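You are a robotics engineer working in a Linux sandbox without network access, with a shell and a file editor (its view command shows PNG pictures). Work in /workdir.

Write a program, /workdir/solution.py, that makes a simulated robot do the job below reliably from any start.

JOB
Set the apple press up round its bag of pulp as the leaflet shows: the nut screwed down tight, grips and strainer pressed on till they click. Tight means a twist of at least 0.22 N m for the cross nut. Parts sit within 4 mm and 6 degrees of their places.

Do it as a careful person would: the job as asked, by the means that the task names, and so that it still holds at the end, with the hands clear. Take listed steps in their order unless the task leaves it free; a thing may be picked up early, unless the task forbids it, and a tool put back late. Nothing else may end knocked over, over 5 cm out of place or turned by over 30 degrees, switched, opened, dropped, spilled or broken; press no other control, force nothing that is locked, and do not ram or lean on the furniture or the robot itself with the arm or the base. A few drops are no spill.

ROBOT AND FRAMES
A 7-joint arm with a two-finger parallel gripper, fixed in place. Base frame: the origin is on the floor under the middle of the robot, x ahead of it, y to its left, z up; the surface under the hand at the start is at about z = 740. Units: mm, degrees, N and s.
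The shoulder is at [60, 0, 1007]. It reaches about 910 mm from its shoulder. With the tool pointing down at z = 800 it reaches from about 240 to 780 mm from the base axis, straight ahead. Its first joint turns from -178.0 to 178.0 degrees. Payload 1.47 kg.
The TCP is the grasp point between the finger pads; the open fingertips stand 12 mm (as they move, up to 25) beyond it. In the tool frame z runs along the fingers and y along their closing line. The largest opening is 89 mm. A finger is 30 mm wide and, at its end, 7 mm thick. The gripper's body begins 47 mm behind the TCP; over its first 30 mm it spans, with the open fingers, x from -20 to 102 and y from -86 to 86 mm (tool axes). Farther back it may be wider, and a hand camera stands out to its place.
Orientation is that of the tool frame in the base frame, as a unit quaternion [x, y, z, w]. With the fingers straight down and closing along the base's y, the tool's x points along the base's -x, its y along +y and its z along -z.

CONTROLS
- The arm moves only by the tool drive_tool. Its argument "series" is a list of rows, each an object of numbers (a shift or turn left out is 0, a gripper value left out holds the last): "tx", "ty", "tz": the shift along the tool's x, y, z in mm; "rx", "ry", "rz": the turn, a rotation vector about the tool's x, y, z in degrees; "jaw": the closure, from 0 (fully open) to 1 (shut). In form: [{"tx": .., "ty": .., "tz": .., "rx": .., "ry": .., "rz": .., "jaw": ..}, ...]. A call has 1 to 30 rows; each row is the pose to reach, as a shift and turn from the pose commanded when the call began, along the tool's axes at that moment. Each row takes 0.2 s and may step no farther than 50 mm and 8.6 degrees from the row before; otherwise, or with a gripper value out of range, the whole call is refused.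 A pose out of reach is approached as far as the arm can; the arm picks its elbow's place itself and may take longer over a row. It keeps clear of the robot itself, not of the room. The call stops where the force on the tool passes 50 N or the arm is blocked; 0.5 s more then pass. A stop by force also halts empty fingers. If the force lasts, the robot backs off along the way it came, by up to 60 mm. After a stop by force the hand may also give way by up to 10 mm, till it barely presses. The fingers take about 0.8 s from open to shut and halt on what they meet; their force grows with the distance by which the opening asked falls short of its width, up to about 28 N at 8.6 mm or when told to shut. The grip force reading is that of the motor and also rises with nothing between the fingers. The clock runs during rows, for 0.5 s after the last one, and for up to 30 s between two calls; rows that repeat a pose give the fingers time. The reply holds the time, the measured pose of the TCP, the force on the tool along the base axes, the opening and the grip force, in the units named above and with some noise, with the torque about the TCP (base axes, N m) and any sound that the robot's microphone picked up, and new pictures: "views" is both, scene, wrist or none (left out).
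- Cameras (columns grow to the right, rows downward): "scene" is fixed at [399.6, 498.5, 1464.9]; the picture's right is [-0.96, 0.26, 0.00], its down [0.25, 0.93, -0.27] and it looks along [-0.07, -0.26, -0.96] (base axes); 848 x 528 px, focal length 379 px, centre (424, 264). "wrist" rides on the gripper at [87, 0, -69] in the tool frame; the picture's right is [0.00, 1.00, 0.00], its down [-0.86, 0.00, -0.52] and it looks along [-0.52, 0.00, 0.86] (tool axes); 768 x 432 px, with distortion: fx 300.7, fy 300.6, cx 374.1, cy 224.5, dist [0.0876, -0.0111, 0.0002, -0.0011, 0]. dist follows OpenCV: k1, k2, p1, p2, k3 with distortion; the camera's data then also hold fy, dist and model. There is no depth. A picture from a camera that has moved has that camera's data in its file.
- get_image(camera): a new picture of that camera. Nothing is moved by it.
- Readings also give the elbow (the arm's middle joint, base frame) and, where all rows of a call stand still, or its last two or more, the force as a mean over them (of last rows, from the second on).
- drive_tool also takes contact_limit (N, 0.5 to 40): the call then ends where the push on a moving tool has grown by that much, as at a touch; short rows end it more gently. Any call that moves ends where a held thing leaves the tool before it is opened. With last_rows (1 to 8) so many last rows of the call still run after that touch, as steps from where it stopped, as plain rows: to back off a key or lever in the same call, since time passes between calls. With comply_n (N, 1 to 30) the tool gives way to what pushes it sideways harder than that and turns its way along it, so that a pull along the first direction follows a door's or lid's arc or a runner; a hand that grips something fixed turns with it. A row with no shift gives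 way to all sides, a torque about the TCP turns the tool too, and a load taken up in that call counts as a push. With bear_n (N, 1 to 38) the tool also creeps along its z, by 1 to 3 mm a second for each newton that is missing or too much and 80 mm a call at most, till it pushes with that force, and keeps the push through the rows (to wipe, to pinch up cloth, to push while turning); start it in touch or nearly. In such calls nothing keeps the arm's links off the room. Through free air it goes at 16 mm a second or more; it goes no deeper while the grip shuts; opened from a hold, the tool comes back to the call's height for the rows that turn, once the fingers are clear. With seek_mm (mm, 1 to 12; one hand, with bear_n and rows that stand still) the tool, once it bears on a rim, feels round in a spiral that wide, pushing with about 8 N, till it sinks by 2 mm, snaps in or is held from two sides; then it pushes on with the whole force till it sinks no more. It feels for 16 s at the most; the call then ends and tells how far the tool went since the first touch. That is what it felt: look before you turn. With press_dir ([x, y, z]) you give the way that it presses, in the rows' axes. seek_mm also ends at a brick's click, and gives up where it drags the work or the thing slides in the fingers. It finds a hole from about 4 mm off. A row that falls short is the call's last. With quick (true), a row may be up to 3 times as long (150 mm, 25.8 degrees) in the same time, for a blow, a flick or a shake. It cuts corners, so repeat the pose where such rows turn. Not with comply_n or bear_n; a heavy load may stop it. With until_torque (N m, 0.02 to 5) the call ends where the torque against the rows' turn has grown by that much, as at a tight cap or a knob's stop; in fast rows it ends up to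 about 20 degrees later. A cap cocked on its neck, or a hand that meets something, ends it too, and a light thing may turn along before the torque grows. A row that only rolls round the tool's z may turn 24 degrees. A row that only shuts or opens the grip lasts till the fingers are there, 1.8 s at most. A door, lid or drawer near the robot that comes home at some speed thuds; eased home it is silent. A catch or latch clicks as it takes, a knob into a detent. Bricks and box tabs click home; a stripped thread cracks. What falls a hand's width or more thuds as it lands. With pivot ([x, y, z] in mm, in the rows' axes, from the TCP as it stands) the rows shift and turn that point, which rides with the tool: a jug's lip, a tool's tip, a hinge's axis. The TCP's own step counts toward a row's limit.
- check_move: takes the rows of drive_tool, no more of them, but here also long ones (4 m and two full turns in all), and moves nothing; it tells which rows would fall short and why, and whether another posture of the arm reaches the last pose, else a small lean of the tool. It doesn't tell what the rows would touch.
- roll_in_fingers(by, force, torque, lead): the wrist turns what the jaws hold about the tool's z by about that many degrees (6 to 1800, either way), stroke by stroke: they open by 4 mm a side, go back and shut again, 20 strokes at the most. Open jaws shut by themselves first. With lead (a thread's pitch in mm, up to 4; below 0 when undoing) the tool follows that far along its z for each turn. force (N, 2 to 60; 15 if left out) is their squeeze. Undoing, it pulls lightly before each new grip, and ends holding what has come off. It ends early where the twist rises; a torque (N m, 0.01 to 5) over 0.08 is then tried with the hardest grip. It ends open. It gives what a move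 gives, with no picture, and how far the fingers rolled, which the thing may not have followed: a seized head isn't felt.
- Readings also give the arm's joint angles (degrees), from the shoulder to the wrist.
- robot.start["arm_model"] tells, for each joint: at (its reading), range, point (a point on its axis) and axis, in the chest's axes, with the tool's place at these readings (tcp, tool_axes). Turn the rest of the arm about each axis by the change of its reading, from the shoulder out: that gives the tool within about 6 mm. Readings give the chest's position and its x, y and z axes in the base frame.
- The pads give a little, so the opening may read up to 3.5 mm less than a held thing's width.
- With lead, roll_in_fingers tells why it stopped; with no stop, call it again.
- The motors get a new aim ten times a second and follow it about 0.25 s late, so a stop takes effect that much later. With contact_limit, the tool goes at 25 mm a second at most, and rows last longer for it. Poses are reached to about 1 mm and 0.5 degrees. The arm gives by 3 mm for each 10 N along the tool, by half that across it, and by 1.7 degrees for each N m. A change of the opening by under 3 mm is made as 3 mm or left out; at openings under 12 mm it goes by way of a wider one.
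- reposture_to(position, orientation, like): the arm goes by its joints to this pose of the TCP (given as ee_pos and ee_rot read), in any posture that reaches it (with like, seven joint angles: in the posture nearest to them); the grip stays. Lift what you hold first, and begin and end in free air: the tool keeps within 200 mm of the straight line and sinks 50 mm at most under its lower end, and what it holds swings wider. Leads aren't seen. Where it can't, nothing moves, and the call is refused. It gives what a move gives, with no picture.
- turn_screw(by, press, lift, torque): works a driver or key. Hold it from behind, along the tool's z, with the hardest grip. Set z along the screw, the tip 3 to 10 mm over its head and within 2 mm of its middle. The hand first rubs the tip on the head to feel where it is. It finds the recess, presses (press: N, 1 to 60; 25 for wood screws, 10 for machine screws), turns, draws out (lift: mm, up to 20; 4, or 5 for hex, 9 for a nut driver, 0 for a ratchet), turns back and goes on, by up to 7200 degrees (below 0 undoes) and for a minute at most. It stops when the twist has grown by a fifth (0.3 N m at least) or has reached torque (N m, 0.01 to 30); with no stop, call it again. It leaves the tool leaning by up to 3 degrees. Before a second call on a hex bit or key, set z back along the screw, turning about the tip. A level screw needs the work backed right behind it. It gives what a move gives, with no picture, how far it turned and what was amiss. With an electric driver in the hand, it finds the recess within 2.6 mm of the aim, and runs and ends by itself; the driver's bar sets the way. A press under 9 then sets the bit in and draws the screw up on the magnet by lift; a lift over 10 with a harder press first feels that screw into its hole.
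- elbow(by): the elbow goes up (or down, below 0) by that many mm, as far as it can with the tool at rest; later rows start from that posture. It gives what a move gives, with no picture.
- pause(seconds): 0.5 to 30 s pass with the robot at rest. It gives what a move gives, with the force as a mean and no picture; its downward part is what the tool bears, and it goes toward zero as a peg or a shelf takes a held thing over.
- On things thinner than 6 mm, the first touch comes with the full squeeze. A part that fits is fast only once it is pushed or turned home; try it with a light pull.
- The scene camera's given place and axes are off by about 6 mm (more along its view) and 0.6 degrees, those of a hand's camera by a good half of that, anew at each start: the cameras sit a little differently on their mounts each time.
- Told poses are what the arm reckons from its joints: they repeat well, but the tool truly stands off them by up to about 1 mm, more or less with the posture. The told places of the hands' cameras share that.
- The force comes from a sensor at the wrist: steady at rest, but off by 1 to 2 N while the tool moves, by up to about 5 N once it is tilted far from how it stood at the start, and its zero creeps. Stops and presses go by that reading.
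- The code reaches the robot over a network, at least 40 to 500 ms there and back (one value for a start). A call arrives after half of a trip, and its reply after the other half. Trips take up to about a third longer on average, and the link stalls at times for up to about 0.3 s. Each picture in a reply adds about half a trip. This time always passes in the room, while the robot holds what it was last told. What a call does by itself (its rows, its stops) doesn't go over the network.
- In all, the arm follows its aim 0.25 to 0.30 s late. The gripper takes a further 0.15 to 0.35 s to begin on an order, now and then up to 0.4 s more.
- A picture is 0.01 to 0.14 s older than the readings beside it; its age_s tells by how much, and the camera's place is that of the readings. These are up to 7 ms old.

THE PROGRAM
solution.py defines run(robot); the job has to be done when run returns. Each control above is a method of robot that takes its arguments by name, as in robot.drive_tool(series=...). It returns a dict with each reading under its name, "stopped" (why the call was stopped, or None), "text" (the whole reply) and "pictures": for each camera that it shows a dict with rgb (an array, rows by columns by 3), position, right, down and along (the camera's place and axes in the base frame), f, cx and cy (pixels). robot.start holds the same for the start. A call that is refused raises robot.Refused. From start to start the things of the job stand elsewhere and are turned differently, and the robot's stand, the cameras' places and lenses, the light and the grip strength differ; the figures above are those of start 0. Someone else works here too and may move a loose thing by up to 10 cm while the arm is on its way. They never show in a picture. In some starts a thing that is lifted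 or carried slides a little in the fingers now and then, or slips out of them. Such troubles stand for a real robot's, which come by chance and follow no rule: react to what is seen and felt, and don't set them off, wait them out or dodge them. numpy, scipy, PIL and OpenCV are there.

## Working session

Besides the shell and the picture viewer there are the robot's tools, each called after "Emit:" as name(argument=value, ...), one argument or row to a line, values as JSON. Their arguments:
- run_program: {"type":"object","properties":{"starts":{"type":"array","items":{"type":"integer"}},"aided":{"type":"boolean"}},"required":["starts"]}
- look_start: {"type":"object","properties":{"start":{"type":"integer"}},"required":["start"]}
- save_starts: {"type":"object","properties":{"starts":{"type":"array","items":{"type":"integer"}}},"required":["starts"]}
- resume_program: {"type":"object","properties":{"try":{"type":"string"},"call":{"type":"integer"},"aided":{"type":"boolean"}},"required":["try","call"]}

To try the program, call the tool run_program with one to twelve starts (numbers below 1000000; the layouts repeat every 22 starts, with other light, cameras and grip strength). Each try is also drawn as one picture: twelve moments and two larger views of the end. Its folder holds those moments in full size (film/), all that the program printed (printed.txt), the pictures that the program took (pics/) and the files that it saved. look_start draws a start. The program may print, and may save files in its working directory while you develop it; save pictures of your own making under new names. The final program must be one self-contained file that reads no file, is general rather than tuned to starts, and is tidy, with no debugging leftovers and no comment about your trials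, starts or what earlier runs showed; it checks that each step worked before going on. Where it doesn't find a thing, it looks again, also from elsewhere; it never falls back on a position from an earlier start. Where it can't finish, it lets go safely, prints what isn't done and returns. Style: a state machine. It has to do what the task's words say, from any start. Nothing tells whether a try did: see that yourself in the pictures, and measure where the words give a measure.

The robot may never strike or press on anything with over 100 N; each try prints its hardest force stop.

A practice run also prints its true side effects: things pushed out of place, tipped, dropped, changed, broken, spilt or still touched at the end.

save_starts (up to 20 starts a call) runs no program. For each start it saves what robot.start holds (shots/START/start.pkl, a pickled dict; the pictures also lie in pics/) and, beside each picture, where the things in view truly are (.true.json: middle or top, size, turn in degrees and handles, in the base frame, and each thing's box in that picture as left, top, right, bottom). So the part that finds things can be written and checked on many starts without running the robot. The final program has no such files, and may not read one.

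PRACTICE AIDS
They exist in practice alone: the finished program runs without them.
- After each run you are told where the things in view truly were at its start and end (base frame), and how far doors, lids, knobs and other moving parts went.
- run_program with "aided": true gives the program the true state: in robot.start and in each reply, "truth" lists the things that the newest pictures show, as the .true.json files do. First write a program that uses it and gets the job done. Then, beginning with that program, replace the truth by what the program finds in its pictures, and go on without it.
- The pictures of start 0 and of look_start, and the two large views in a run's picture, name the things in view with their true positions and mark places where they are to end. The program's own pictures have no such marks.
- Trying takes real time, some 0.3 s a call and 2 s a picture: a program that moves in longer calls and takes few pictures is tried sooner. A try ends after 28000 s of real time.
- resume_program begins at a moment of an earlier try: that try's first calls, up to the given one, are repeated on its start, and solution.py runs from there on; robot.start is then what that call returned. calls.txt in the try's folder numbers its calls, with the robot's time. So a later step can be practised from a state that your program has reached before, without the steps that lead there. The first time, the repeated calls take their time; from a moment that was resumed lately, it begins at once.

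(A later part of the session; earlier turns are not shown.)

```bash
cd /workdir; cat src/d_finding.py
```

```text
# ---------------------------------------------------------------- finding things

ON_BENCH = np.array([8.0, 8.0, 0.5, 0.3, 0.3, 8.0])
NEARLY = np.array([2.0, 2.0, 0.5, 0.3, 0.3, 2.0])
IN_HAND = np.array([2.0, 0.5, 2.0, 1.0, 2.0, 1.2])
SLIGHTLY = np.array([1.5, 1.5, 0.0, 0.0, 0.0, 0.7])
LOOSE = np.array([3.0, 3.0, 2.0, 3.0, 3.0, 4.0])
ANYHOW = np.array([5.0, 5.0, 5.0, 6.0, 6.0, 6.0])
STOCK = {"green half": 1, "red half": 1, "rack": 1, "half plate": 2, "block": 6, "thrust plate": 1, "dish": 1,
         "nut": 1, "pin": 2, "strainer": 1, "grip": 2}
SHINY = ("nut", "strainer", "dish")  # These take on the colours round them.


class TopView:
    """Pictures laid over each other as seen from above, in a window of a frame on the bench."""
    CELL = 3.0

    def __init__(self, pictures, frame, low, high, known=()):
        self.pictures, self.frame, self.layers = pictures, frame, {}
        self.grid = np.dstack(np.meshgrid(*[np.arange(a, b, self.CELL) for a, b in zip(low, high)]))
        self.free = [picture.uncovered(known) for picture in pictures]
        bench, seen = self.views(BENCH, 0.0)
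        self.bare = 2 * (bench * seen).max(0) - seen.max(0)

    def views(self, colour, z):
        """For each picture: where the level z shows this colour, and where it shows at all."""
        points = apply(self.frame, np.dstack([self.grid, np.full(self.grid.shape[:2], z)]))
        places = [picture.project(points) for picture in self.pictures]
        return (np.array([sample(picture.mask([colour]), at) for picture, at in zip(self.pictures, places)]),
                np.array([sample(free, at) for free, at in zip(self.free, places)]))

    def share(self, colour, z):
        """How well the pictures agree on a colour at a level."""
        if (colour, z) not in self.layers:
            shown, seen = self.views(colour, z)
            self.layers[colour, z] = (shown * seen).sum(0) / (seen.sum(0) + 0.2)
        return self.layers[colour, z]

    def largest_patch(self, cells, narrowest):
        """The places of the largest patch of these cells, without its narrow parts."""
        size = int(narrowest / self.CELL)
        cells = cv2.morphologyEx(cells.astype(np.uint8), cv2.MORPH_OPEN, np.ones((size, size), np.uint8))
        count, labels, stats, _ = cv2.connectedComponentsWithStats(cells)
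        return self.grid[labels == (1 + stats[1:, cv2.CC_STAT_AREA].argmax() if count > 1 else -1)]

    def stencils(self, shape, rest):
        """Pairs of a layer and the stencil that a shape in this resting pose would fill in it."""
        count = int(shape.radius / self.CELL) + 6
        side = np.arange(-count, count + 1) * self.CELL
        floor = level(np.dstack(np.meshgrid(side, side)).reshape(-1, 2), 0)
        share, colours = shape.first_hit(apply(inverse(rest), 8000 * UP), apply(inverse(rest), floor))
        heights = np.where(share < 1, 8000 * (1 - share), -1).reshape(len(side), -1)
        colours, covered = colours.reshape(heights.shape), heights > 0
        bands = np.floor((heights.max() - heights) / max(7, heights.max() / 8))
        groups = [covered & (colours == colour) & (bands == band) for colour in shape.palette for band in range(9)]
        groups = [group for group in groups if group.sum() > 0.025 * covered.sum()]
        total = sum(np.sqrt(group.sum()) for group in groups)
        pairs = [(self.share(colours[group][0], round(heights[group].mean())), group / np.sqrt(group.sum()) / total)
                 for group in groups]
        away = cv2.distanceTransform((~covered).astype(np.uint8), cv2.DIST_L2, 3) * self.CELL
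        rim = (away > 3) & (away < 13)
        return pairs + [(self.bare, 0.25 * (rim / rim.sum() - covered / covered.sum()))]

    def guesses(self, shape, rest, count):
        """The likeliest poses of a shape that rests so, best first."""
        pairs = self.stencils(shape, rest)
        size = len(pairs[0][1])
        yaws = np.arange(0, 360, np.clip(np.degrees(6 / shape.radius), 4, 12))
        scores = np.zeros((len(yaws), *self.bare.shape), np.float32)
        for score, yaw in zip(scores, yaws):
            spin = cv2.getRotationMatrix2D((size // 2, size // 2), -yaw, 1)
            for layer, stencil in pairs:
                score += cv2.filter2D(layer, -1, cv2.warpAffine(stencil.astype(np.float32), spin, (size, size)),
                                      borderType=cv2.BORDER_CONSTANT)
        poses, top = [], scores.max()
        while len(poses) < count and scores.max() > max(0.6 * top, 0.4):
            k, row, column = np.unravel_index(scores.argmax(), scores.shape)
            poses.append(self.frame @ shift(*self.grid[row, column]) @ turn(z=yaws[k]) @ rest)
            near = length(self.grid - self.grid[row, column]) < max(16, 0.5 * shape.radius)
            scores[:, near] *= (np.abs(wrap(2 * (yaws - yaws[k]))) > 60)[:, None]
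        return poses


class News:
    """What a picture shows that the known things don't account for."""

    def __init__(self, picture, known, floor):
        self.picture, self.blurred = picture, {}
        known, eye = [*known, *picture.fingers], picture.pose[:3, 3]
        grid = np.dstack(np.meshgrid(*[np.arange(1, size, 3) for size in picture.size]))
        ends = picture.on_level(grid, floor)
        share, colours = first_met(known, eye, ends)
        self.heights, self.colours = (cv2.resize(np.float32(values).reshape(grid.shape[:2]), picture.size.tolist(), None, 0, 0, cv2.INTER_NEAREST)
                                      for values in (eye[2] + np.minimum(share, 1) * (floor - eye[2]), colours))
        old = np.uint8(self.colours == PAPER)
        for thing in known:
            seen = Edges(picture, *thing, [other for other in known if other is not thing])
            for pixel, along in zip(seen.pixels + 0.5, seen.normals[:, ::-1] * [3, -3]):
                cv2.line(old, np.int32(pixel - along).tolist(), np.int32(pixel + along).tolist(), 1, 3)
        smooth = cv2.GaussianBlur(picture.rgb, (0, 0), 0.8)
        doubled = ((cv2.Sobel(smooth, -1, 1, 0) + 1j * cv2.Sobel(smooth, -1, 0, 1)) ** 2).sum(2)
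        self.edges = doubled / (np.abs(doubled) + 3800) * (1 - 0.85 * old)

    def layers(self, palette, blur):
        """Per pixel: a vote for a thing of these colours, the new edges by their doubled angle, and the known height."""
        if (*palette, blur) not in self.blurred:
            alike = [*palette, PAPER] + [WHITE, DARK] * (STEEL in palette) + [CLOTH] * (WOOD in palette)
            match, old = self.picture.mask(palette), cv2.dilate(np.float32(np.isin(self.colours, alike)), np.ones((5, 5), np.uint8))
            votes = match * (1 - 0.9 * old) - (1 - match) * (1 - 0.6 * (self.picture.colours != self.colours))
            layers = np.dstack([votes, self.edges.real * np.sqrt(blur), self.edges.imag * np.sqrt(blur)])
            self.blurred[(*palette, blur)] = np.float32(np.dstack([cv2.GaussianBlur(layers, (0, 0), blur), self.heights]))
        return self.blurred[(*palette, blur)]

    def at(self, points, palette, blur):
        """For a two-dimensional array of points: their pixels, and the votes and edges there unless they are hidden."""
        pixels = self.picture.project(points)
        values = sample(self.layers(palette, blur), pixels)
        values *= values[..., 3:] < points[..., 2:] + 6
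        return pixels, values[..., 0], values[..., 1] + 1j * values[..., 2]


class Hunt:
    """Seeks a part that may lie any way and on anything: it tries many poses, and improves the best step by step."""
    # Per round: the share of the first poses that is kept, the size of a step, and the blur of the pictures.
    ROUNDS = ((0.1, 9, 3), (0.05, 7, 3), (0.03, 5, 3), (0.02, 4, 2), (0.015, 3, 2), (0.01, 2, 1.5), (0.007, 1.5, 1.5), (0.005, 1, 1.5))
    EDGE, AREA = 1.5, 1.0

    def __init__(self, kind, news, bench):
        self.kind, self.shape, self.news, self.bench, self.random = kind, SHAPES[kind], news, bench, np.random.default_rng(0)
        odds = 1 + 2.0 * self.shape.sharp
        self.index = self.random.choice(len(odds), 110, False, odds / odds.sum())
        self.coloured = np.isin(self.shape.colours[self.index], [*self.shape.palette, -1])
        self.spread = np.linalg.inv(np.cov(self.shape.points[self.index].T))
        self.spread /= np.trace(self.spread) / 3

    def merits(self, poses, blur=1.5):
        """For each pose, how well the shape fills new patches of its colours and lies along new edges."""
        shape, index, total = self.shape, self.index, 0
        turns, sharp = poses[:, :3, :3].transpose(0, 2, 1), shape.sharp[index]
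        points = (shape.points[index] - unit(shape.normals[index].sum(1))) @ turns + poses[:, None, :3, 3]
        for news in self.news:
            pixels, votes, edges = news.at(points, shape.palette, blur)
            along = unit(news.picture.project(points + shape.tangents[index] @ turns) - pixels) @ [1, 1j]
            eyes = unit(np.einsum("nij,nj->ni", turns, news.picture.pose[:3, 3] - points.mean(1)))
            facing = np.einsum("mkj,nj->knm", shape.normals[index], eyes)
            shown = np.where(sharp, facing.max(0) > 0, (facing.max(0) > -0.4) & (facing.min(0) < 0.4))
            area = np.einsum("ni,ij,nj->n", eyes, self.spread, eyes) ** (0.5 * self.AREA)
            total += area * (votes[:, self.coloured].mean(1) - self.EDGE * ((edges * along.conj() ** 2).real * shown).sum(1) / (shown.sum(1) + 5))
        return total / len(self.news)

    def scattered(self, low, high, count=10000):
        """Poses that touch the likely spots in a box of the bench's frame; half of them lie level."""
        shape, random = self.shape, self.random
        spots = apply(self.bench, random.uniform(low, high, (800, 500, 3)))
        votes = sum(news.at(spots, shape.palette, 1.5)[1] for news in self.news).ravel()
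        spots = spots.reshape(-1, 3)[np.argsort(-votes - random.gumbel(0, 0.3, len(votes)))[:1500]]
        poses = nudges(random.uniform(-180, 180, (count, 6)) * np.eye(6)[5]) @ random.choice(RESTS[self.kind], count)
        poses[::STRIDE, :3, :3] = Rotation.from_quat(random.normal(size=(count // STRIDE, 4))).as_matrix()
        anchors = random.choice(shape.points[self.index[self.coloured]], count)
        poses[:, :3, 3] = random.choice(spots, count) - np.einsum("nij,nj->ni", poses[:, :3, :3], anchors)
        return poses

    def shaken(self, poses, size, copies, on_bench):
        """Copies of each pose, all but the first moved at random by about this much; none reaches into the bench."""
        steps = self.random.normal(size=(len(poses) * copies, 6)) * np.repeat([size, 100 * size / self.shape.radius], 3)
        steps *= self.random.uniform(0.2, 1, (len(steps), 1))
        steps[::copies] = 0
        poses = np.repeat(poses, copies, 0) @ about(self.shape.balance, nudges(steps))
        heights = (poses[:, 2, :3] @ self.shape.corners.T).min(1) + poses[:, 2, 3] - self.bench[2, 3]
        poses[:, 2, 3] -= heights if on_bench else np.minimum(heights, 0)
        return poses

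    def improved(self, poses, count, on_bench):
        """The best poses that come of these, unlike each other."""
        total, chosen, poses = len(poses), [], self.shaken(poses, 0, 1, on_bench)
        merits = self.merits(poses, 3)
        for share, size, blur in self.ROUNDS:
            young = self.shaken(poses[np.argsort(-merits)[:int(share * total)]], size, 10, on_bench)
            merits = self.merits(young, blur).reshape(-1, 10)
            poses, merits = young[10 * np.arange(len(merits)) + merits.argmax(1)], merits.max(1)
        for pose in poses[np.argsort(-merits)]:
            if all(length(apply(pose - other, self.shape.corners)).max() > 8 for other in chosen):
                chosen.append(pose)
        return chosen[:count]

    def look_alikes(self, pose, on_bench):
        """The best poses near this one, and near this one turned over in each way."""
        flips = [about(self.shape.balance, turn(*angles)) for angles in [(0, 0, 0), (90, 0, 0), *180 * np.eye(3)]]
        return [found for flip in flips for found in self.improved(self.shaken([pose @ flip], 12, 1500, on_bench), 3, on_bench)]


STRIDE = 2


def nearest(pictures, point, count=4):
    """The pictures that show a point best."""
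    def cost(picture):
        pixel = picture.project(point)
        return length(picture.pose[:3, 3] - point) + 0.4 * length(pixel - picture.centre) + 1e3 * ~picture.holds(pixel)
    return sorted(pictures, key=cost)[:count]


def overlap(thing, other):
    """Whether two things reach well into each other."""
    if thing.kind in RACK_SEATS and getattr(other, "kind", None) == "rack":
        return False
    for (shape, pose), (body, place) in ((thing, other), (other, thing)):
        cores = [0.5 * (corners + corners.mean(0)) for corners, _ in shape.solids]
        if (body.distance(apply(inverse(place) @ pose, np.vstack(cores))) < -2.5).mean() > 0.06:
            return True
    return False


def in_view(thing, picture, others):
    """Whether a picture has most of a thing in it, unhidden."""
    corners = apply(thing.pose, 0.8 * thing.shape.corners + 0.2 * thing.shape.middle)
    unhidden = first_met([*picture.fingers, *others], picture.pose[:3, 3], corners)[0] >= 1
    return (unhidden & picture.holds(picture.project(corners), 10)).mean() > 0.6


def rate(thing, pictures, others):
    """How well the pictures' colours and edges bear a thing out, from 0 to 1."""
    edges = support(*thing, pictures, others)
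    return max(np.sqrt(likeness(*thing, pictures, others) * edges), 0.9 * edges if thing.kind in SHINY else edges - 0.2)


def in_fingers(shape, guess, pads, picture, rounds, others):
    """The pose of a held part, fitted from a guess.  A pin sways on its short head, and its shaft shows faintly."""
    pose = fit([(shape, guess)], [picture], IN_HAND, pads, rounds, others) @ guess
    if shape is SHAPES["pin"]:
        angles = box(np.arange(-8, 8.1, 0.4), np.arange(-6, 6.1, 0.5), (0,))
        axes = np.array([np.cross(pads[:3, 1], pose[:3, 2]), pads[:3, 1], pose[:3, 2]])
        sways = [about(pose[:3, 3] + 98 * pose[:3, 2], turn(*angle @ axes)) for angle in angles]
        pose = best_of(shape, pose, sways, (angles ** 2).sum(1) / 2500, picture, others)
        pose = fit([(shape, pose)], [picture], (1, 0.5, 1, 1, 1.5, 0.3), pads, FINE[1:], others) @ pose
    return pose


def best_fit(kind, guess, pictures, others, spread=ON_BENCH):
    """A rating and a thing: the guess, or the guess turned end for end if that explains more, fitted to the pictures."""
    centre = centre_of(SHAPES[kind], guess)
    pictures, rated = nearest(pictures, centre), []
    flips = (0, 180) if kind in ("grip", "strainer", "nut") and abs(guess[2, 2]) < 0.7 else (0,)
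    for flip, first in itertools.product(flips, (COARSE, WIDE) if kind in (*SHINY, "grip") else (COARSE,)):
        pose = about(centre, turn(z=flip)) @ guess
        thing = Thing(kind, refine(SHAPES[kind], pose, pictures, spread, first + FINE, others))
        rated.append((rate(thing, pictures, others), thing))
    return max(rated, key=lambda pair: pair[0] ** 2 * edge_marks(*pair[1], pictures, others).sum())


class Site:
    """What is known of the bench: the press, what stands round it, and where the parts are."""
    LIKELY = 0.42

    def __init__(self, press, pictures, shoulder):
        self.press, self.spindle, self.loose, self.fitted = press, Thing("spindle", press.pose), [], []
        self.fixtures = [(FEET, press.pose)]
        view = TopView(pictures, press.pose, (-700, -850), (700, 850), self.assembly)
        bench = view.largest_patch(view.bare > 0.5, 15)
        if len(bench) < 5000:
            raise Trouble("the bench isn't in view")
        self.low, self.high = np.percentile(bench, [0.2, 99.8], axis=0)
        inside = ((view.grid > self.low) & (view.grid < self.high)).all(-1)
        hidden = view.largest_patch(inside & (view.bare < -0.5), 130)
        if len(hidden):
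            foot = hidden[ConvexHull(hidden).vertices]
            leaflet = np.r_[level(foot, 0), level(foot + [140, 0], 270)]
            self.fixtures.append((Shape([(leaflet, PAPER)], step=12), press.pose))
        (front, right), (back, left) = self.low, self.high
        walls = [box((back, back + 300), (-900, 900), (0, 900)), box((-900, 900), (left, left + 300), (0, 900)),
                 box((front, back), (right - 400, right - 130), (0, 300))]
        self.bounds = [(Shape([(wall, WHITE)], step=100), press.pose) for wall in walls]
        self.bounds.append((Shape([(lathe((75, -400), (75, 60)), WHITE)], step=20), shift(*shoulder)))

    @property
    def bench_z(self):
        return self.press.pose[2, 3]

    @property
    def assembly(self):
        return [self.press, self.spindle, *self.fitted]

    @property
    def top(self):
        """The height of the highest part, or of the bag."""
        return max(self.bench_z + BAG_Z, *(thing.heights.max() for thing in [self.press, *self.fitted, *self.loose]))

    def things(self, *but):
        return [thing for thing in [*self.assembly, *self.loose, *self.fixtures] if not any(thing is b for b in but)]

    def on_bench(self, point, margin):
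        """Whether a point is over the bench, that far from its edges."""
        spot = apply(inverse(self.press.pose), point)[:2]
        return min(*(spot - self.low), *(self.high - spot)) > margin

    def on_press(self, part):
        """Whether a part lies on the press or in the dish's guide rather than free on the bench."""
        x, y, z = apply(inverse(self.press.pose), part.centre)
        return np.hypot(x, y) < 160 and z > 60 or part.kind == "dish" and np.hypot(x - DISH_X, y) < 15

    def settled(self, part):
        """The pose in which a part that was let go over the bench comes to rest; its own if it is on something else."""
        if self.on_press(part) or any(thing.kind == "rack" and gap(part, thing) < 1 for thing in self.loose):
            return part.pose
        rest = resting(part.shape, -part.pose[2, :3])
        spin = part.pose[:3, :3] @ rest[:3, :3].T
        return shift(*part.centre[:2], self.bench_z) @ turn(z=bearing(spin[:2, 0] + [spin[1, 1], -spin[0, 1]])) @ rest

    def refresh(self, things, picture, drift):
        """Measures anew those of these things that a picture shows well: a part may shift as the next goes on."""
        for thing in things:
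            others, before = [(shape, drift @ pose) for shape, pose in self.things(thing)], drift @ thing.pose
            guess, least = drift @ self.press.pose @ thing.seat, max(0.4, support(thing.shape, before, [picture], others) - 0.02)
            if thing.kind == "nut":
                angles = np.arange(-30, 30.1, 0.5)
                guess = best_of(thing.shape, before, [about(before[:3, 3], turn(z=a)) for a in angles], np.abs(angles) / 600, picture, others)
            rating, pose = best_refined(thing.shape, [before, guess], [picture], SLIGHTLY, WIDE[1:] + FINE, others)
            if len(Edges(picture, thing.shape, pose, others).points) > 30 and rating > least:
                thing.pose = inverse(drift) @ pose
            for grip in [part for part in self.fitted if part.kind == "grip" and thing.kind == "nut"]:
                grip.pose = thing.pose @ grip.seat

    def find_again(self, part, picture):
        """Measures a part on the bench anew, where it was or, if it has been moved, near by.  Gives its rating."""
        others = self.things(part)
        rated = [best_fit(part.kind, part.pose, [picture], others)]
        rest = resting(part.shape, -part.pose[2, :3])
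        if rated[0][0] < 0.65 and part.kind not in RACK_SEATS:
            middle = apply(inverse(self.press.pose), part.centre)[:2]
            view = TopView([picture], self.press.pose, middle - 200, middle + 200, others)
            for guess in view.guesses(part.shape, rest, 2):
                rating, thing = best_fit(part.kind, guess, [picture], others)
                rated.append((rating - 0.1 - any(overlap(thing, other) for other in others), thing))
        rating, seen = max(rated, key=lambda pair: pair[0])
        part.pose = seen.pose
        return rating

    def missing(self, kind):
        return STOCK[kind] - sum(thing.kind == kind for thing in self.loose + self.fitted)

    def review(self, pictures, around, least):
        """The loose things near a point that the pictures should show and don't bear out."""
        gone = []
        for thing in self.loose:
            others = self.things(thing)
            clear = [picture for picture in pictures if length(thing.centre - around) < 220 and in_view(thing, picture, others)]
            if clear and thing.kind != "rack" and best_fit(thing.kind, thing.pose, clear, others, NEARLY)[0] < least:
                gone.append(thing)
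        return gone

    def lying(self, kind, rests, pictures, low, high):
        """Ratings and things for the missing ones of a kind: in the rack, or in these resting poses in a window of the bench."""
        known = self.things()
        view = TopView(pictures, self.press.pose, low, high, known)
        guesses = [pose for rest in rests for pose in view.guesses(SHAPES[kind], rest, 2 * self.missing(kind) + 2)]
        guesses += [rack.pose @ shift(x, 0, RACK_SEATS[kind]) for rack in self.loose for x in RACK_HOLES
                    if rack.kind == "rack" and kind in RACK_SEATS]
        return [best_fit(kind, pose, pictures, known) for pose in guesses]

    def take_stock(self, pictures):
        """Finds the missing things that lie on the bench in their usual ways."""
        for kind in filter(self.missing, STOCK):
            rated = self.lying(kind, RESTS[kind][:USUAL_SIDES.get(kind, 1)], pictures, self.low, self.high)
            for rating, thing in sorted(rated, key=lambda pair: -pair[0]):
                if rating > self.LIKELY and self.missing(kind) and not any(overlap(thing, other) for other in self.things()):
                    self.loose.append(thing)

    def hunt(self, kind, pictures, around=None, guesses=()):
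        """Ratings and things for a missing part, however it lies, around a point or anywhere; the likeliest first."""
        low, high, known = self.low - 20, self.high + 20, self.things()
        if around is not None:
            middle = np.clip(apply(inverse(self.press.pose), around)[:2], low, high)
            low, high = np.maximum(low, middle - 260), np.minimum(high, middle + 260)
        hunt, found = Hunt(kind, [News(picture, known, self.bench_z) for picture in pictures], self.press.pose), []

        def add(rated, bonus=0.0):
            for rating, thing in rated:
                lowest = thing.heights.min() - self.bench_z
                if lowest > -5 and (lowest < 5 or any(gap(thing, other) < 6 for other in known)) and not any(overlap(thing, other) for other in known):
                    marks, merit = edge_marks(*thing, pictures, known).sum(), hunt.merits(thing.pose[None])[0]
                    found.append(((rating + bonus) ** 2 * marks * np.clip(merit + 0.2, 0.01, 0.8), rating, thing))
                    thing.note = np.array([found[-1][0], rating, marks, merit, lowest, bonus])
            found.sort(key=lambda entry: -entry[0])

        def fitted(poses):
            return [best_fit(kind, pose, pictures, known, ANYHOW) for pose in poses]
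        add(self.lying(kind, RESTS[kind], pictures, low, high), 0.02)
        add(fitted([*guesses, *hunt.improved(hunt.scattered([*low, 0], [*high, hunt.shape.radius]), 10, True),
                    *hunt.improved(hunt.scattered([*np.maximum(low, -170), TRAY_Z], [*np.minimum(high, 130), 320]), 10, False)]))
        if found and around is not None:
            add(fitted(hunt.look_alikes(found[0][2].pose, found[0][2].heights.min() < self.bench_z + 3)))
            add([best_fit(kind, self.settled(found[0][2]), pictures, known)], 0.02)
        return [entry[1:] for entry in found]
```

```bash
cd /workdir; cat src/h_job.py | head -330
```

```text
# ---------------------------------------------------------------- the job

NEAR_PRESS = np.array([2.0, 2.0, 1.0, 0.15, 0.15, 0.3])
SLIDES = (4, 8, 12, -5)
SLIPS = [shift(x) for x in (3, -3, 6, -6)] + [turn(y=angle) for angle in (9, -9, 20, -20)]
HOPS = [(0, 0), (1.4, 0), (-1.4, 0), (0, 1.4), (0, -1.4), (2, 2), (-2, -2), (2, -2), (-2, 2)]
ON_THREAD = np.array([1.5, 1.5, 5.0, 0.5, 0.5, 6.0])
WRIST_END, CRANK, TIGHT, FIRMEST = 168.0, 46.0, 0.38, 44.0


class Job:
    """A state machine: each state is a method that returns the next state."""
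    TRIES = 16

    def __init__(self, robot):
        self.robot, self.arm = robot, Arm(robot)
        self.site = self.planner = self.move = None
        self.steps, self.tries, self.shunned, self.lost = list(LEAFLET), 0, [], []
        self.held = self.hold = self.first_hold = self.grasped_at = self.planned_in = self.placed = None
        self.drift, self.trail, self.tight_at = np.eye(4), [], 0.0
        self.fastened = self.doubtful = self.shaken = False

    @property
    def step(self):
        return self.steps[0]

    @property
    def frame(self):
        return self.step.frame(self.site.assembly)

    def run(self):
        state = self.survey
        while state:
            try:
                state = state()
            except Exception as trouble:
                print(f"{self.steps[0].kind if self.steps else 'end'}: {trouble}")
                state = self.recover if self.steps else None

    # ---- moving and looking

    def is_clear(self, tool):
        """Whether the hand and what it holds have room at a tool pose."""
        moving = [(finger_shape(self.arm.opening), tool), (HAND, tool)] + ([(self.held.shape, tool @ self.hold)] if self.held else [])
        standing = self.site.things(self.held) + self.site.bounds if self.site else []
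        return all(gap(one, other) > 10 for one in moving for other in standing)

    def can_stand(self, tool, opening):
        """Whether the arm reaches a pose, and has ample room there and above it."""
        joints, reached = self.arm.kinematics.solve(tool)
        return reached[0] and (self.planner is None or self.planner.clearance([tool], opening, joints[0]) > 10)

    def travel(self, goal, opening=None):
        """Carries the hand and what it holds over everything on the bench to a pose."""
        points = [finger_shape(0).corners, HAND.corners]
        if self.held:
            points.append(apply(self.hold, self.held.shape.corners))
        way = self.arm.kinematics.forward(np.linspace(*self.arm.joints_to(goal), 15))[0]
        hang = max(-(np.vstack(points) @ pose[2, :3]).min() for pose in (self.arm.aim, *way, goal))
        self.arm.travel(goal, max(BENCH_Z + SPINDLE_Z, self.site.top if self.site else 0) + 60 + hang, self.is_clear, opening)

    def views_of(self, point, distance, rolls=range(-180, 180, 30)):
        """Pictures of a point from above and from three sides, as far as the arm gets there."""
        pictures, way, kinematics = [], bearing(point - self.arm.kinematics.shoulder), self.arm.kinematics
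        for side, pitches in ((180, (31, 15, 40)), *[(side, (0, 15, 40, 52)) for side in (265, 95, 20)]):
            choices = list(itertools.product(pitches, rolls))
            views = np.array([viewpoint(point, way + side, pitch, distance, roll) for pitch, roll in choices])
            costs = kinematics.strain(kinematics.solve(views)[0]) + [2 * pitches.index(pitch) + abs(roll) / 180 for pitch, roll in choices]
            view = next((view for view in views[np.argsort(costs)] if self.can_stand(view, MAX_OPENING)), None)
            if view is not None:
                self.travel(view, MAX_OPENING)
                pictures.append(self.arm.look())
        return pictures

    def sweep(self, aside=0.0):
        """Pictures of the whole bench, which the scene camera tells the direction of."""
        arm, shoulder = self.arm, self.arm.kinematics.shoulder
        scene = Picture(self.robot.get_image(camera="scene")["pictures"]["scene"], Camera())
        bench = scene.on_level(np.argwhere(scene.colours[::4, ::4] == BENCH)[:, ::-1] * 4, BENCH_Z) - shoulder
        ways = bearing(bench[length(bench[:, :2]) < 900].T)
        middle = (np.mean(np.percentile(ways, [2, 98])) if len(ways) > 50 else 0) + aside
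        ways = np.minimum(middle + np.arange(-60, 61, 30), 104 - np.arange(40, -1, -10))
        pictures = []
        for way in ways if bearing(arm.pose[:3, 3] - shoulder) < ways.mean() else ways[::-1]:
            self.travel(shift(*shoulder[:2]) @ turn(z=way) @ shift(470, 0, BENCH_Z + 420) @ tool_down(180, 32), MAX_OPENING)
            pictures.append(arm.look())
        return pictures

    def read_hold(self, picture):
        """Measures how the part sits in the fingers: as it was grasped, as it was last seen, slid or swung."""
        part, tool, others = self.held, self.arm.pose, self.seen_things(self.held)
        pads, last = tool @ shift(z=fingertip(self.move.width) - 8), tool @ self.hold
        down = -unit(UP - tool[2, 1] * tool[:3, 1])
        guesses = [(0, tool @ self.first_hold, WIDE), (0.03, last, COARSE[1:])]
        guesses += [(0.03, last, WIDE)] * (self.hold is not self.first_hold)
        guesses += [(0.05, shift(*slide * down) @ last, WIDE) for slide in SLIDES]
        guesses += [(0.06, pads @ slip @ inverse(pads) @ last, COARSE[1:]) for slip in SLIPS]
        rating, kk = -1, 0
        for cost, guess, rounds in guesses:
            if rating < 0.6 or cost < 0.06:
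                pose = in_fingers(part.shape, guess, pads, picture, rounds + FINE, others)
                merit = support(part.shape, pose, [picture], others) - cost
                kk = cost if merit > rating else kk
                rating, part.pose = (merit, pose) if merit > rating else (rating, part.pose)
        self.log("hold", rating, kk, as_vector(inverse(pads) @ part.pose @ inverse(self.first_hold) @ inverse(tool) @ pads))
        if rating < 0.25:
            self.doubtful = True
            raise Trouble("it isn't seen in the fingers")
        self.hold = inverse(tool) @ part.pose

    def has_hold(self):
        return self.arm.opening > max(self.move.width - 5.5, 0.6)

    def check_hold(self):
        if not self.has_hold():
            raise Trouble("it left the fingers")

    def seen_things(self, *but):
        """The things of the site where the latest picture of the press has them."""
        return [(shape, self.drift @ pose) for shape, pose in self.site.things(*but)]

    def read_press(self, picture, part):
        """Measures how far the press stands from where the arm, in this posture, takes it to be."""
        frame = self.site.press.pose @ shift(z=BAG_Z)
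        self.drift = fit([thing for thing in self.site.assembly if thing is not part], [picture], NEAR_PRESS, frame,
                         WIDE[1:] + FINE, [(part.shape, self.drift @ part.pose)])
        self.log("press", as_vector(inverse(frame) @ self.drift @ frame))

    def read_part(self, part):
        """Measures a part at the press in a new picture, and tells how well the picture bears it out."""
        picture = self.arm.look()
        self.read_press(picture, part)
        if part.kind == "grip" and self.placed:
            on_nut = inverse(self.frame) @ part.pose
            self.site.refresh([self.site.assembly[NUT]], picture, self.drift)
            part.pose = self.frame @ on_nut
        others, guesses, spread = self.seen_things(part), [self.drift @ part.pose], LOOSE
        if part.kind == "nut" and self.step.kind == "nut" and length((part.pose - self.site.press.pose)[:2, 3]) < 5:
            guesses = [self.drift @ self.site.press.pose @ shift(z=NUT_Z + height) @ turn(z=angle)
                       for height in (0, 5, 10) for angle in range(0, 180, 6)]
            guesses, spread = sorted(guesses, key=lambda pose: -likeness(part.shape, pose, [picture], others))[:4], ON_THREAD
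        rating, pose = best_refined(part.shape, guesses, [picture], spread, WIDE[len(guesses) == 1:] + FINE, others)
        part.pose = inverse(self.drift) @ pose
        self.site.refresh(self.step.concerned(self.site.assembly), picture, self.drift)
        return rating, picture

    def tool_for(self, pose):
        """The tool's pose that has the held part at this pose of the site."""
        return self.drift @ pose @ inverse(self.hold)

    def rise(self, height):
        """Goes straight up, gently at first, as far as the arm reaches."""
        poses = [shift(z=z) @ self.arm.aim for z in (3, 8, 16, 30, 50, 80, height) if z <= height]
        reached = self.arm.kinematics.solve(poses)[1]
        self.arm.follow([pose for k, pose in enumerate(poses) if k < 4 or reached[k]], or_short=True)

    def forget(self, *parts):
        """Has parts searched for, beginning where they were last."""
        self.lost += [part for part in parts if part in self.site.loose]
        self.site.loose = [thing for thing in self.site.loose if thing not in parts]

    def log(self, *values):
        pass

    # ---- states

    def survey(self):
        arm, sweep = self.arm, self.sweep(15 * (self.tries % 3) * (-1) ** self.tries)
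        sight_fingers(sweep, arm.pose, arm.opening)
        view = TopView(sweep, shift(z=BENCH_Z), (-100, -700), (800, 700))
        rated = [best_fit("press", guess, sweep, []) for guess in view.guesses(SHAPES["press"], np.eye(4), 3)]
        rating, press = max(rated, key=lambda pair: pair[0], default=(0, None))
        if rating < 0.3:
            raise Trouble("the press isn't in view")
        pictures = sweep + self.views_of(apply(press.pose, 90 * UP), 370, (0,))
        rated = [best_fit("press", press.pose @ turn(z=yaw), pictures, []) for yaw in range(-14, 15, 7)]
        press = max(rated, key=lambda pair: pair[0])[1]
        upright = shift(*press.pose[:3, 3]) @ turn(z=bearing(press.pose[:2, 0]))
        press.pose = fit([(press.shape, upright), (SHAPES["spindle"], upright)], pictures, (6, 6, 2, 0, 0, 3), upright,
                         COARSE[1:] + FINE + FINE, camera=arm.camera) @ upright
        self.log("press rating", rate(press, pictures, []), support(*press, pictures, []), likeness(*press, pictures, []), as_vector(press.pose), as_vector(arm.camera.mount))
        if rate(press, pictures, []) < 0.52:
            raise Trouble("the press isn't seen well")
        self.site = Site(press, pictures, arm.kinematics.shoulder)
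        self.site.take_stock(pictures)
        self.planner, self.tries = Planner(self.site, arm.kinematics), 0
        self.log("survey", as_vector(press.pose), as_vector(arm.camera.mount), [k for k in STOCK if self.site.missing(k)])
        return self.plan

    def plan(self):
        if not self.steps:
            return self.finish
        self.tries += 1
        if self.tries > self.TRIES:
            return self.give_up
        step = self.step
        parts = [thing for thing in self.site.loose if thing.kind == step.kind]
        if not parts:
            raise Trouble("it isn't in view")
        self.placed = next((part for part in parts if step.has(part, self.frame, self.fastened)), None)
        if self.placed:
            self.travel(self.planner.view_of(self.placed), MAX_OPENING)
            return self.inspect
        strays = sorted(filter(self.site.on_press, self.site.loose), key=lambda part: -part.centre[2])
        if strays[1:] or strays and strays[0].kind != step.kind:
            self.move = self.planner.clearing(strays[0], self.shunned)
        else:
            self.move = self.planner.next_move(strays or parts, step.routes(self.frame), self.shunned)
        if self.move is None:
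            self.forget(*strays[:1] or parts)
            raise Trouble("no grasp fits")
        self.planned_in = self.frame
        self.log("plan", step.kind, self.move.purpose, self.move.cost, self.move.part.centre, apply(self.move.tool, [0, 0, fingertip(self.move.width)]), self.move.tool[2, [0, 2]])
        return self.approach

    def approach(self):
        """Goes over the part and checks that it and its neighbours still lie as they were seen."""
        move, site, part = self.move, self.site, self.move.part
        ready, before = part.pose @ move.pick @ shift(z=-move.back), part.centre
        height = max(ready[2, 3] + 55, site.bench_z + 150)
        hovers = [shift(z=height - pose[2, 3]) @ pose for pose in (ready @ shift(z=-back) for back in (60, 30, 0))]
        self.travel(next((pose for pose in hovers[:-1] if self.can_stand(pose, move.opening)), hovers[-1]), move.opening)
        self.drift = np.eye(4)
        if site.on_press(part):
            rating, picture = self.read_part(part)
        else:
            picture = self.arm.look()
            rating = site.find_again(part, picture)
        self.log("seen", rating, part.centre - before)
        if rating < Site.LIKELY:
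            part.pose = move.origin
            self.forget(part)
        self.forget(*site.review([picture], before, 0.25))
        if self.lost:
            return self.search
        change = as_vector(inverse(move.origin) @ part.pose)
        return self.grasp if length(part.centre - before) < 9 and length(change[3:]) < 12 else self.plan

    def grasp(self):
        arm, move = self.arm, self.move
        goal = self.grasped_at = self.drift @ move.part.pose @ move.pick
        ready = goal @ shift(z=-move.back)
        arm.follow([shift(z=arm.aim[2, 3] - ready[2, 3]) @ ready, shift(z=50) @ ready])
        arm.settle(shift(z=42) @ ready, 0.8)
        if not arm.drive(arm.line(ready, 5) + arm.line(goal, 5, ready), contact_limit=5):
            if length((arm.pose - goal)[:3, 3]) > 2.5:
                raise Trouble("the fingers met something on the way down")
            arm.move(shift(z=1) @ arm.aim)
        arm.set_opening(0)
        self.log("grasp", arm.opening, move.width, as_vector(inverse(self.grasped_at) @ arm.pose), arm.force)
        if not -4.5 < arm.opening - move.width < 2.5 or arm.opening < 0.6:
            raise Trouble("the fingers didn't close on it")
        self.hold = self.first_hold = inverse(move.tool)
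        self.drift, self.doubtful = np.eye(4), False
        if move.purpose == TIP:
            return self.tip
        self.held = move.part
        return self.lift

    def tip(self):
        """Rolls a part upright or draws it nearer, with its weight on the bench."""
        arm, move = self.arm, self.move
        aside = self.grasped_at @ inverse(move.origin @ move.tool)
        rows, last = [], arm.aim
        for pose in move.route:
            rows += arm.line(aside @ pose @ move.tool, start=last)
            last = rows[-1]
        if not arm.drive(rows + [last], contact_limit=12):
            raise Trouble("it met something on the bench")
        self.log("tipped", arm.opening, arm.force, arm.torque)
        self.held = move.part
        return self.release

    def lift(self):
        self.fastened, self.arm.heard = False, ""
        if not self.arm.move(shift(z=8) @ self.arm.aim, 4, contact_limit=15):
            self.check_hold()
            self.held = None
            raise Trouble("it is stuck")
        self.rise(110 if self.grasped_at[2, 3] < BENCH_Z + 220 else 60)
        self.log("lifted", self.arm.opening, self.arm.force, self.arm.torque)
        self.check_hold()
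        self.read_hold(self.arm.look())
        return self.carry

    def carry(self):
        """Takes the part to the start of its route; if it has slid in the fingers, of a route that is still open."""
        move = self.move
        if self.has_slid():
            routes = self.step.routes(self.planned_in) if move.purpose == FIT else [move.route]
            move.route = self.planner.best_route(self.held, self.hold, move.width, routes)
            if move.route is None:
                raise Trouble("it has slid too far in the fingers")
            move.tool = inverse(self.hold)
        self.travel(shift(z=4) @ self.tool_for(move.route[0]))
        self.check_hold()
        return self.line_up

    def has_slid(self):
        slip = as_vector(self.hold @ self.move.tool)
        return length(slip[:3]) > 4 or length(slip[3:]) > 4

    def line_up(self):
        """Takes the part along its route to just over its place, measuring on the way."""
        arm, move = self.arm, self.move
        for k in range(len(move.route) - 1):
            if k and not arm.move(self.tool_for(move.route[k]), 5, contact_limit=5):
                raise Trouble("it met something on the way in")
            if k == 0 or move.route[k][2, 3] < move.route[k - 1][2, 3] - 1:
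                self.centre_on(k)
            self.trail.append(arm.aim)
        return self.lower

    def centre_on(self, k):
        """Brings the held part to a pose of its route by what the pictures show of it and of what it has to meet."""
        arm, move, site = self.arm, self.move, self.site
        for _ in range(3):
            before, picture = self.tool_for(move.route[k]), arm.look()
            self.read_hold(picture)
            if move.purpose == FIT:
                self.held.pose = inverse(self.drift) @ self.held.pose
                self.read_press(picture, self.held)
                self.held.pose = inverse(self.drift) @ arm.pose @ self.hold
                site.refresh(self.step.concerned(site.assembly), picture, self.drift)
                move.route = [self.frame @ inverse(self.planned_in) @ pose for pose in move.route]
                self.log("frame", as_vector(inverse(site.press.pose) @ self.frame), as_vector(inverse(self.planned_in) @ self.frame))
                self.planned_in = self.frame
            if self.has_slid() and self.planner.best_route(self.held, self.hold, move.width, [move.route]) is None:
```

```bash
cd /workdir; cat src/h_job.py | tail -n +331
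```

```text
                raise Trouble("it has slid too far in the fingers")
            change = as_vector(inverse(before) @ self.tool_for(move.route[k]))
            arm.settle(self.tool_for(move.route[k]))
            self.check_hold()
            if length(change[:3]) < 3 and length(change[3:]) < 3:
                break

    def descend(self, aside):
        """Lowers the part, shifted aside, till it touches.  Tells how far over its goal it then is."""
        arm, goal = self.arm, self.tool_for(self.move.route[-1])
        if self.move.purpose == FIT and self.step.gate:
            gate = self.step.frame(self.site.assembly, self.step.gate)
            over = shift(*aside) @ self.tool_for(gate @ inverse(self.frame) @ self.move.route[-1])
            way = [shift(z=arm.aim[2, 3] - goal[2, 3]) @ over] * 2
            if not arm.drive(way + arm.line(shift(z=18) @ over, 1.5, way[0]), contact_limit=3.5):
                return arm.pose[2, 3] - goal[2, 3]
        goal = shift(*aside) @ goal
        way = [shift(z=arm.aim[2, 3] - goal[2, 3]) @ goal] * 2
        way += arm.line(shift(z=-5) @ goal, max(1.2, (way[0][2, 3] - goal[2, 3] + 5) / 27), way[0])
        arm.drive(way, contact_limit=3.5)
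        return arm.pose[2, 3] - goal[2, 3]

    def next_aside(self, aside, idle, hops):
        """Where to try next, from how the readings at the touch differ from the idle ones: the way that a bevel
        pushes the part, else away from the spot of the rim round it that it stands on, else round about."""
        arm, press = self.arm, self.drift @ self.site.press.pose
        force, torque = arm.force - idle[0], 1000 * (arm.torque - idle[1])
        if length(force[:2]) > 1.4 and length(aside) < 3:
            return aside + 0.9 * unit(force[:2])
        if self.step.gate and force[2] > 2 and length(aside) < 4:
            spot = arm.pose[:2, 3] + (torque[[1, 0]] * [-1, 1] + (arm.pose @ self.hold - arm.pose)[2, 3] * force[:2]) / force[2]
            self.log("spot", (spot - press[:2, 3]) @ press[:2, :2])
            return aside - 1.2 * unit(spot - press[:2, 3])
        return press[:2, :2] @ next(hops, (0, 0))

    def lower(self):
        """Lowers the part till it touches.  If that comes too early, it measures again and tries beside."""
        arm, step, fitting = self.arm, self.step, self.move.purpose == FIT
        slack, hops, aside = step.slack if fitting else 4.0, iter(HOPS), np.zeros(2)
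        for attempt in range(len(HOPS) + 1 if fitting else 2):
            if attempt:
                arm.move(shift(z=self.tool_for(self.move.route[-2])[2, 3] - arm.aim[2, 3]) @ arm.aim, 6)
                self.centre_on(-2)
            idle, height = (arm.force, arm.torque), self.descend(aside)
            self.check_hold()
            self.log("lowered", attempt, height, bool(arm.stopped), aside @ self.site.press.pose[:2, :2])
            if fitting and height >= slack:
                height -= arm.pose[2, 3]
                if attempt and step.bearers is BY_PRESS and step.turns is ANY_TURN:
                    arm.bear([arm.aim] * 2, 8, seek_mm=4)
                else:
                    arm.drive([shift(z=-2) @ arm.aim] * 3)
                height += arm.pose[2, 3]
                self.log("pushed", height, (arm.force - idle[0]) @ self.site.press.pose[:3, :3])
            if height < slack:
                return self.start_thread if step.kind == "nut" and fitting else self.release
            aside = self.next_aside(aside, idle, hops)
        raise Trouble("it doesn't go into its place")

    def start_thread(self):
        """Gives the nut its first part of a turn, bearing on it lightly."""
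        arm, centre = self.arm, (self.arm.aim @ self.hold)[:3, 3]
        angles = np.arange(6, min(180, WRIST_END - arm.joints[6]), 6)
        arm.bear([about(centre, turn(z=-angle)) @ arm.aim for angle in angles], 3, until_torque=0.3)
        self.log('started', 'z', (inverse(self.drift @ self.site.press.pose) @ arm.pose @ self.hold)[2, 3], 'j7', arm.joints[6], 'F', arm.force, 'T', arm.torque, arm.opening, arm.stopped)
        return self.release

    def release(self):
        arm, part, move = self.arm, self.held, self.move
        part.pose, self.held, self.trail = inverse(self.drift) @ arm.pose @ self.hold, None, []
        arm.set_opening(move.width + 8)
        if abs(arm.aim[2, 1]) > 0.3 or move.purpose == TOPPLE:
            arm.move(arm.aim @ shift(z=-BACK), 8, opening=move.width + 14)
        self.rise(70 if arm.aim[2, 3] < BENCH_Z + 260 else 45)
        if move.purpose == FIT:
            self.placed, self.fastened = part, "snap" in arm.heard
            part.pose = shift(z=min(0, move.route[-1][2, 3] - part.pose[2, 3])) @ part.pose
            return self.inspect
        if move.purpose == TOPPLE or self.doubtful or part.kind in HALVES and part.pose[2, 2] < 0.9:
            self.forget(part)
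            return self.search
        part.pose = self.site.settled(part)
        return self.plan

    def inspect(self):
        """Checks that the part sits in its place, and goes on to fasten it or to the next step."""
        part, step, site = self.placed, self.step, self.site
        rating, picture = self.read_part(part)
        self.log("placed", rating, as_vector(inverse(self.frame @ step.seat_of(part, self.frame)) @ part.pose))
        if rating < 0.4:
            self.forget(part)
            raise Trouble("it isn't seen in its place")
        if not step.has(part, self.frame, self.fastened):
            self.placed, self.fastened = None, False
            return self.plan
        if step.proud and not self.fastened:
            return self.spin if part.kind == "nut" else self.press_home
        part.seat = step.seat_of(part, self.frame)
        if not step.proud:
            x, y, _ = apply(inverse(site.press.pose), part.centre) - apply(part.seat, part.shape.middle)
            yaw = bearing((inverse(site.press.pose @ part.seat) @ part.pose)[:2, 0])
            part.pose = site.press.pose @ shift(x, y) @ part.seat @ about(part.shape.middle, turn(z=yaw))
            site.refresh([part], picture, self.drift)
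        site.loose.remove(part)
        site.fitted.append(part)
        self.steps.pop(0)
        self.move, self.placed, self.tries, self.shunned, self.fastened = None, None, 0, [], False
        if part.kind == "nut":
            self.tight_at = bearing(part.pose[:2, 0])
        if part.kind == "grip": self.log("nut back", wrap(bearing(site.assembly[NUT].pose[:2, 0]) - self.tight_at))
        if part.kind == "grip" and wrap(bearing(site.assembly[NUT].pose[:2, 0]) - self.tight_at) > 5:
            return self.spin
        return self.plan

    def crank(self, angle):
        """The tool's pose that has the shut fingertips beside the nut's hub, in this direction from it."""
        point = apply(self.drift @ self.site.press.pose, (NUT_Z + 10) * UP) + CRANK * turn(z=angle)[:3, 0]
        return shift(*point) @ tool_down(bearing(self.site.press.centre - self.arm.kinematics.shoulder) + 180) @ shift(z=-fingertip(0))

    def twist(self, idle):
        """The tool's twist on the nut in N m, from how its readings differ from the idle ones."""
        arm = self.arm
        lever = (arm.pose - self.drift @ self.site.press.pose)[:3, 3] / 1000
        return arm.torque[2] - idle[1][2] + np.cross(lever, arm.force - idle[0])[2]

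    def spin(self):
        """Pushes the nut round by its bar with the shut fingers, slowly as it gets stiff, till it is tight."""
        arm, nut = self.arm, self.placed or self.site.assembly[NUT]
        angle = first = bearing(nut.pose[:2, 0]) + 90
        self.travel(shift(z=50) @ self.crank(angle), 0)
        if not arm.move(self.crank(angle), 5, contact_limit=4):
            raise Trouble("the fingers met something on the way down")
        arm.rest()
        idle, wary = (arm.force, arm.torque), 0
        while self.twist(idle) < TIGHT:
            if first - angle > 10 * 360:
                raise Trouble("the thread doesn't take it")
            if wary > 0 or self.twist(idle) > 0.12:
                angle, wary = angle - 3, wary - 1
                arm.drive([self.crank(angle)] * 3)
            else:
                stopped = not arm.drive([self.crank(angle - 10 * k) for k in range(1, 16)], contact_limit=5)
                angle += wrap(bearing((arm.aim - self.drift @ self.site.press.pose)[:2, 3]) - angle)
                wary = 6 * stopped
            self.log('spin', first - angle, self.twist(idle), arm.force - idle[0], bool(arm.stopped))
        arm.drive([self.crank(angle + back) for back in (5, 10, 15, 20, 25)])
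        self.rise(50)
        arm.set_opening(60)
        if self.placed:
            self.fastened = True
            return self.inspect
        self.site.refresh([nut], arm.look(), self.drift)
        self.tight_at = bearing(nut.pose[:2, 0])
        return self.plan

    def press_home(self):
        """Presses on the part with the shut fingers, harder step by step, till it clicks."""
        arm, part = self.arm, self.placed
        tool = self.planner.pressing(apply(part.pose, part.shape.high[2] * UP))
        self.travel(shift(z=35) @ tool, 0)
        self.read_press(arm.look(), part)
        tool = self.drift @ tool
        arm.settle(shift(z=6) @ tool)
        idle = arm.force
        if arm.move(shift(z=-5) @ tool, 1.2, contact_limit=4) or arm.pose[2, 3] - tool[2, 3] > 4:
            raise Trouble("the fingers didn't come down on it")
        self.log("touch", (arm.pose - tool)[:3, 3], arm.force)
        while "snap" not in arm.heard and arm.force[2] - idle[2] < FIRMEST:
            sideways = 0.2 * (arm.force - idle)[:2]
            if not arm.drive([shift(*sideways, -2) @ arm.aim] * 2) or length((arm.pose - tool)[:3, 3]) > 7:
                raise Trouble("the fingers slid off it")
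        self.log("pushed", (arm.aim - tool)[:3, 3], (arm.pose - tool)[:3, 3], arm.force, arm.heard)
        self.rise(70)
        arm.set_opening(50)
        self.fastened = True
        return self.inspect

    def recover(self):
        """Gets the hand empty and clear."""
        arm, trail = self.arm, self.trail
        self.tries, self.trail = self.tries + 1, []
        if self.tries > self.TRIES:
            return self.give_up
        if self.site is None:
            return self.survey
        arm.rest(1.0)
        if self.move:
            self.shunned.append(self.move.tool)
        if self.held and self.has_hold():
            arm.follow([shift(z=max(0, pose[2, 3] - arm.aim[2, 3])) @ arm.aim for pose in trail[-1:]] + trail[::-1])
            return self.put_back if self.doubtful else self.set_aside
        if self.held:
            self.held.pose = arm.pose @ self.hold
            self.shaken |= length((self.held.centre - self.site.press.centre)[:2]) < 220
        if self.move and not self.placed:
            self.forget(self.move.part)
            arm.set_opening(max(arm.opening + 8, self.move.width + 8))
        self.held = None
        self.rise(50)
        return self.search

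    def set_aside(self):
        """Finds a place to put the held part down: where it came from, else a free spot."""
        move, part, planner = self.move, self.held, self.planner
        back = [[shift(z=z) @ move.origin @ turn(z=yaw) for z in (50, 0)] for yaw in self.step.turns if move.origin[2, 2] > 0.99]
        choices = [back] if move.purpose == FIT and length((move.origin - self.site.press.pose)[:2, 3]) > 160 else []
        choices += [planner.to_free_spots(part, [rest]) for rest in RESTS[part.kind][:2]]
        choices += [planner.to_free_spots(part, [grounded(part.shape, -(self.grasped_at @ self.hold)[2, :3])])]
        for routes in filter(None, choices):
            route = planner.best_route(part, self.hold, move.width, routes)
            if route:
                move.route, move.purpose, move.tool = route, SHIFT, inverse(self.hold)
                self.drift, self.doubtful = np.eye(4), True
                return self.carry
        return self.put_back

    def put_back(self):
        """Sets the held part down by feel where it was picked; how it then lies has to be seen."""
        self.travel(shift(z=100) @ self.grasped_at)
        self.arm.move(self.grasped_at, 4, contact_limit=4)
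        self.move.purpose, self.drift = TOPPLE, np.eye(4)
        return self.release

    def search(self):
        """Looks closely for what is missing: round where the trouble was, then where there is a hint of it.
        After a fall near the press, the last parts that were laid on it have to be inspected again."""
        site, visited = self.site, []
        spots = [part.centre for part in [*self.lost, self.placed] if part][:1]
        self.move, self.placed, self.drift = None, None, np.eye(4)
        while len(visited) < 4 and (spots or site.missing(self.step.kind)):
            visited.append(spots.pop(0) if spots else self.hint(visited))
            spots += self.look_round(visited[-1])
            spots = [spot for spot in spots if all(length((spot - old)[:2]) > 100 for old in visited)]
        for _ in range(2 * self.shaken):
            if site.fitted and not LEAFLET[len(site.fitted) - 1].proud:
                site.loose.append(site.fitted.pop())
        self.steps, self.lost, self.shaken = LEAFLET[len(site.fitted):], [], False
        self.log("searched", [(k, site.missing(k)) for k in STOCK if site.missing(k)])
        return self.plan

    def hint(self, visited):
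        """The likeliest spot for the missing part, by pictures of the whole bench, that hasn't been visited."""
        site = self.site
        found = site.hunt(self.step.kind, self.sweep(15 * ((self.tries + len(visited)) % 3 - 1)))
        self.log("hint", *[f"{thing.centre.round()} {thing.note.round(2)}" for _, thing in found[:3]])
        spots = [thing.centre for rating, thing in found if rating > Site.LIKELY] + [site.press.centre] + [thing.centre for _, thing in found]
        return next((spot for spot in spots if all(length((spot - old)[:2]) > 100 for old in visited)), site.press.centre)

    def look_round(self, spot):
        """Takes in the missing parts that close pictures show round a spot.  Gives the spots of those too far to be sure of."""
        site, further = self.site, []
        over_press = length((spot - site.press.centre)[:2]) < 110
        spot = np.r_[spot[:2], site.top - 30 if over_press else site.bench_z + 20]
        pictures = self.views_of(spot, 330)
        self.forget(*site.review(pictures, spot, 0.35))
        for kind in [kind for kind in STOCK for _ in range(site.missing(kind)) if pictures]:
            guesses = [part.pose for part in self.lost if part.kind == kind] + self.step.seats(self.frame) * (over_press and kind == self.step.kind)
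            found = site.hunt(kind, pictures, spot, guesses)
            self.log("hunt", kind, spot, *[f"{thing.centre.round()} {thing.pose[2, :3].round(2)} {thing.note.round(2)}" for _, thing in found[:2]])
            if found and found[0][0] > Site.LIKELY:
                part = found[0][1]
                if length((part.centre - spot)[:2]) > 170:
                    further.append(part.centre)
                else:
                    site.loose.append(part)
        return further

    def give_up(self):
        """Puts what the hand holds back where it was picked, lets go and goes up."""
        arm = self.arm
        try:
            if self.held and self.has_hold():
                self.put_back()
            arm.set_opening(arm.opening + 10)
            self.rise(80)
        except Exception as trouble:
            print(f"The hand couldn't be cleared: {trouble}")
        print("Not done:", ", ".join(step.kind for step in self.steps))

    def finish(self):
        self.arm.follow(self.arm.ascent(self.arm.aim, BENCH_Z + 440, self.is_clear), MAX_OPENING)
        print("The press is set up.")


def run(robot):
    Job(robot).run()
```

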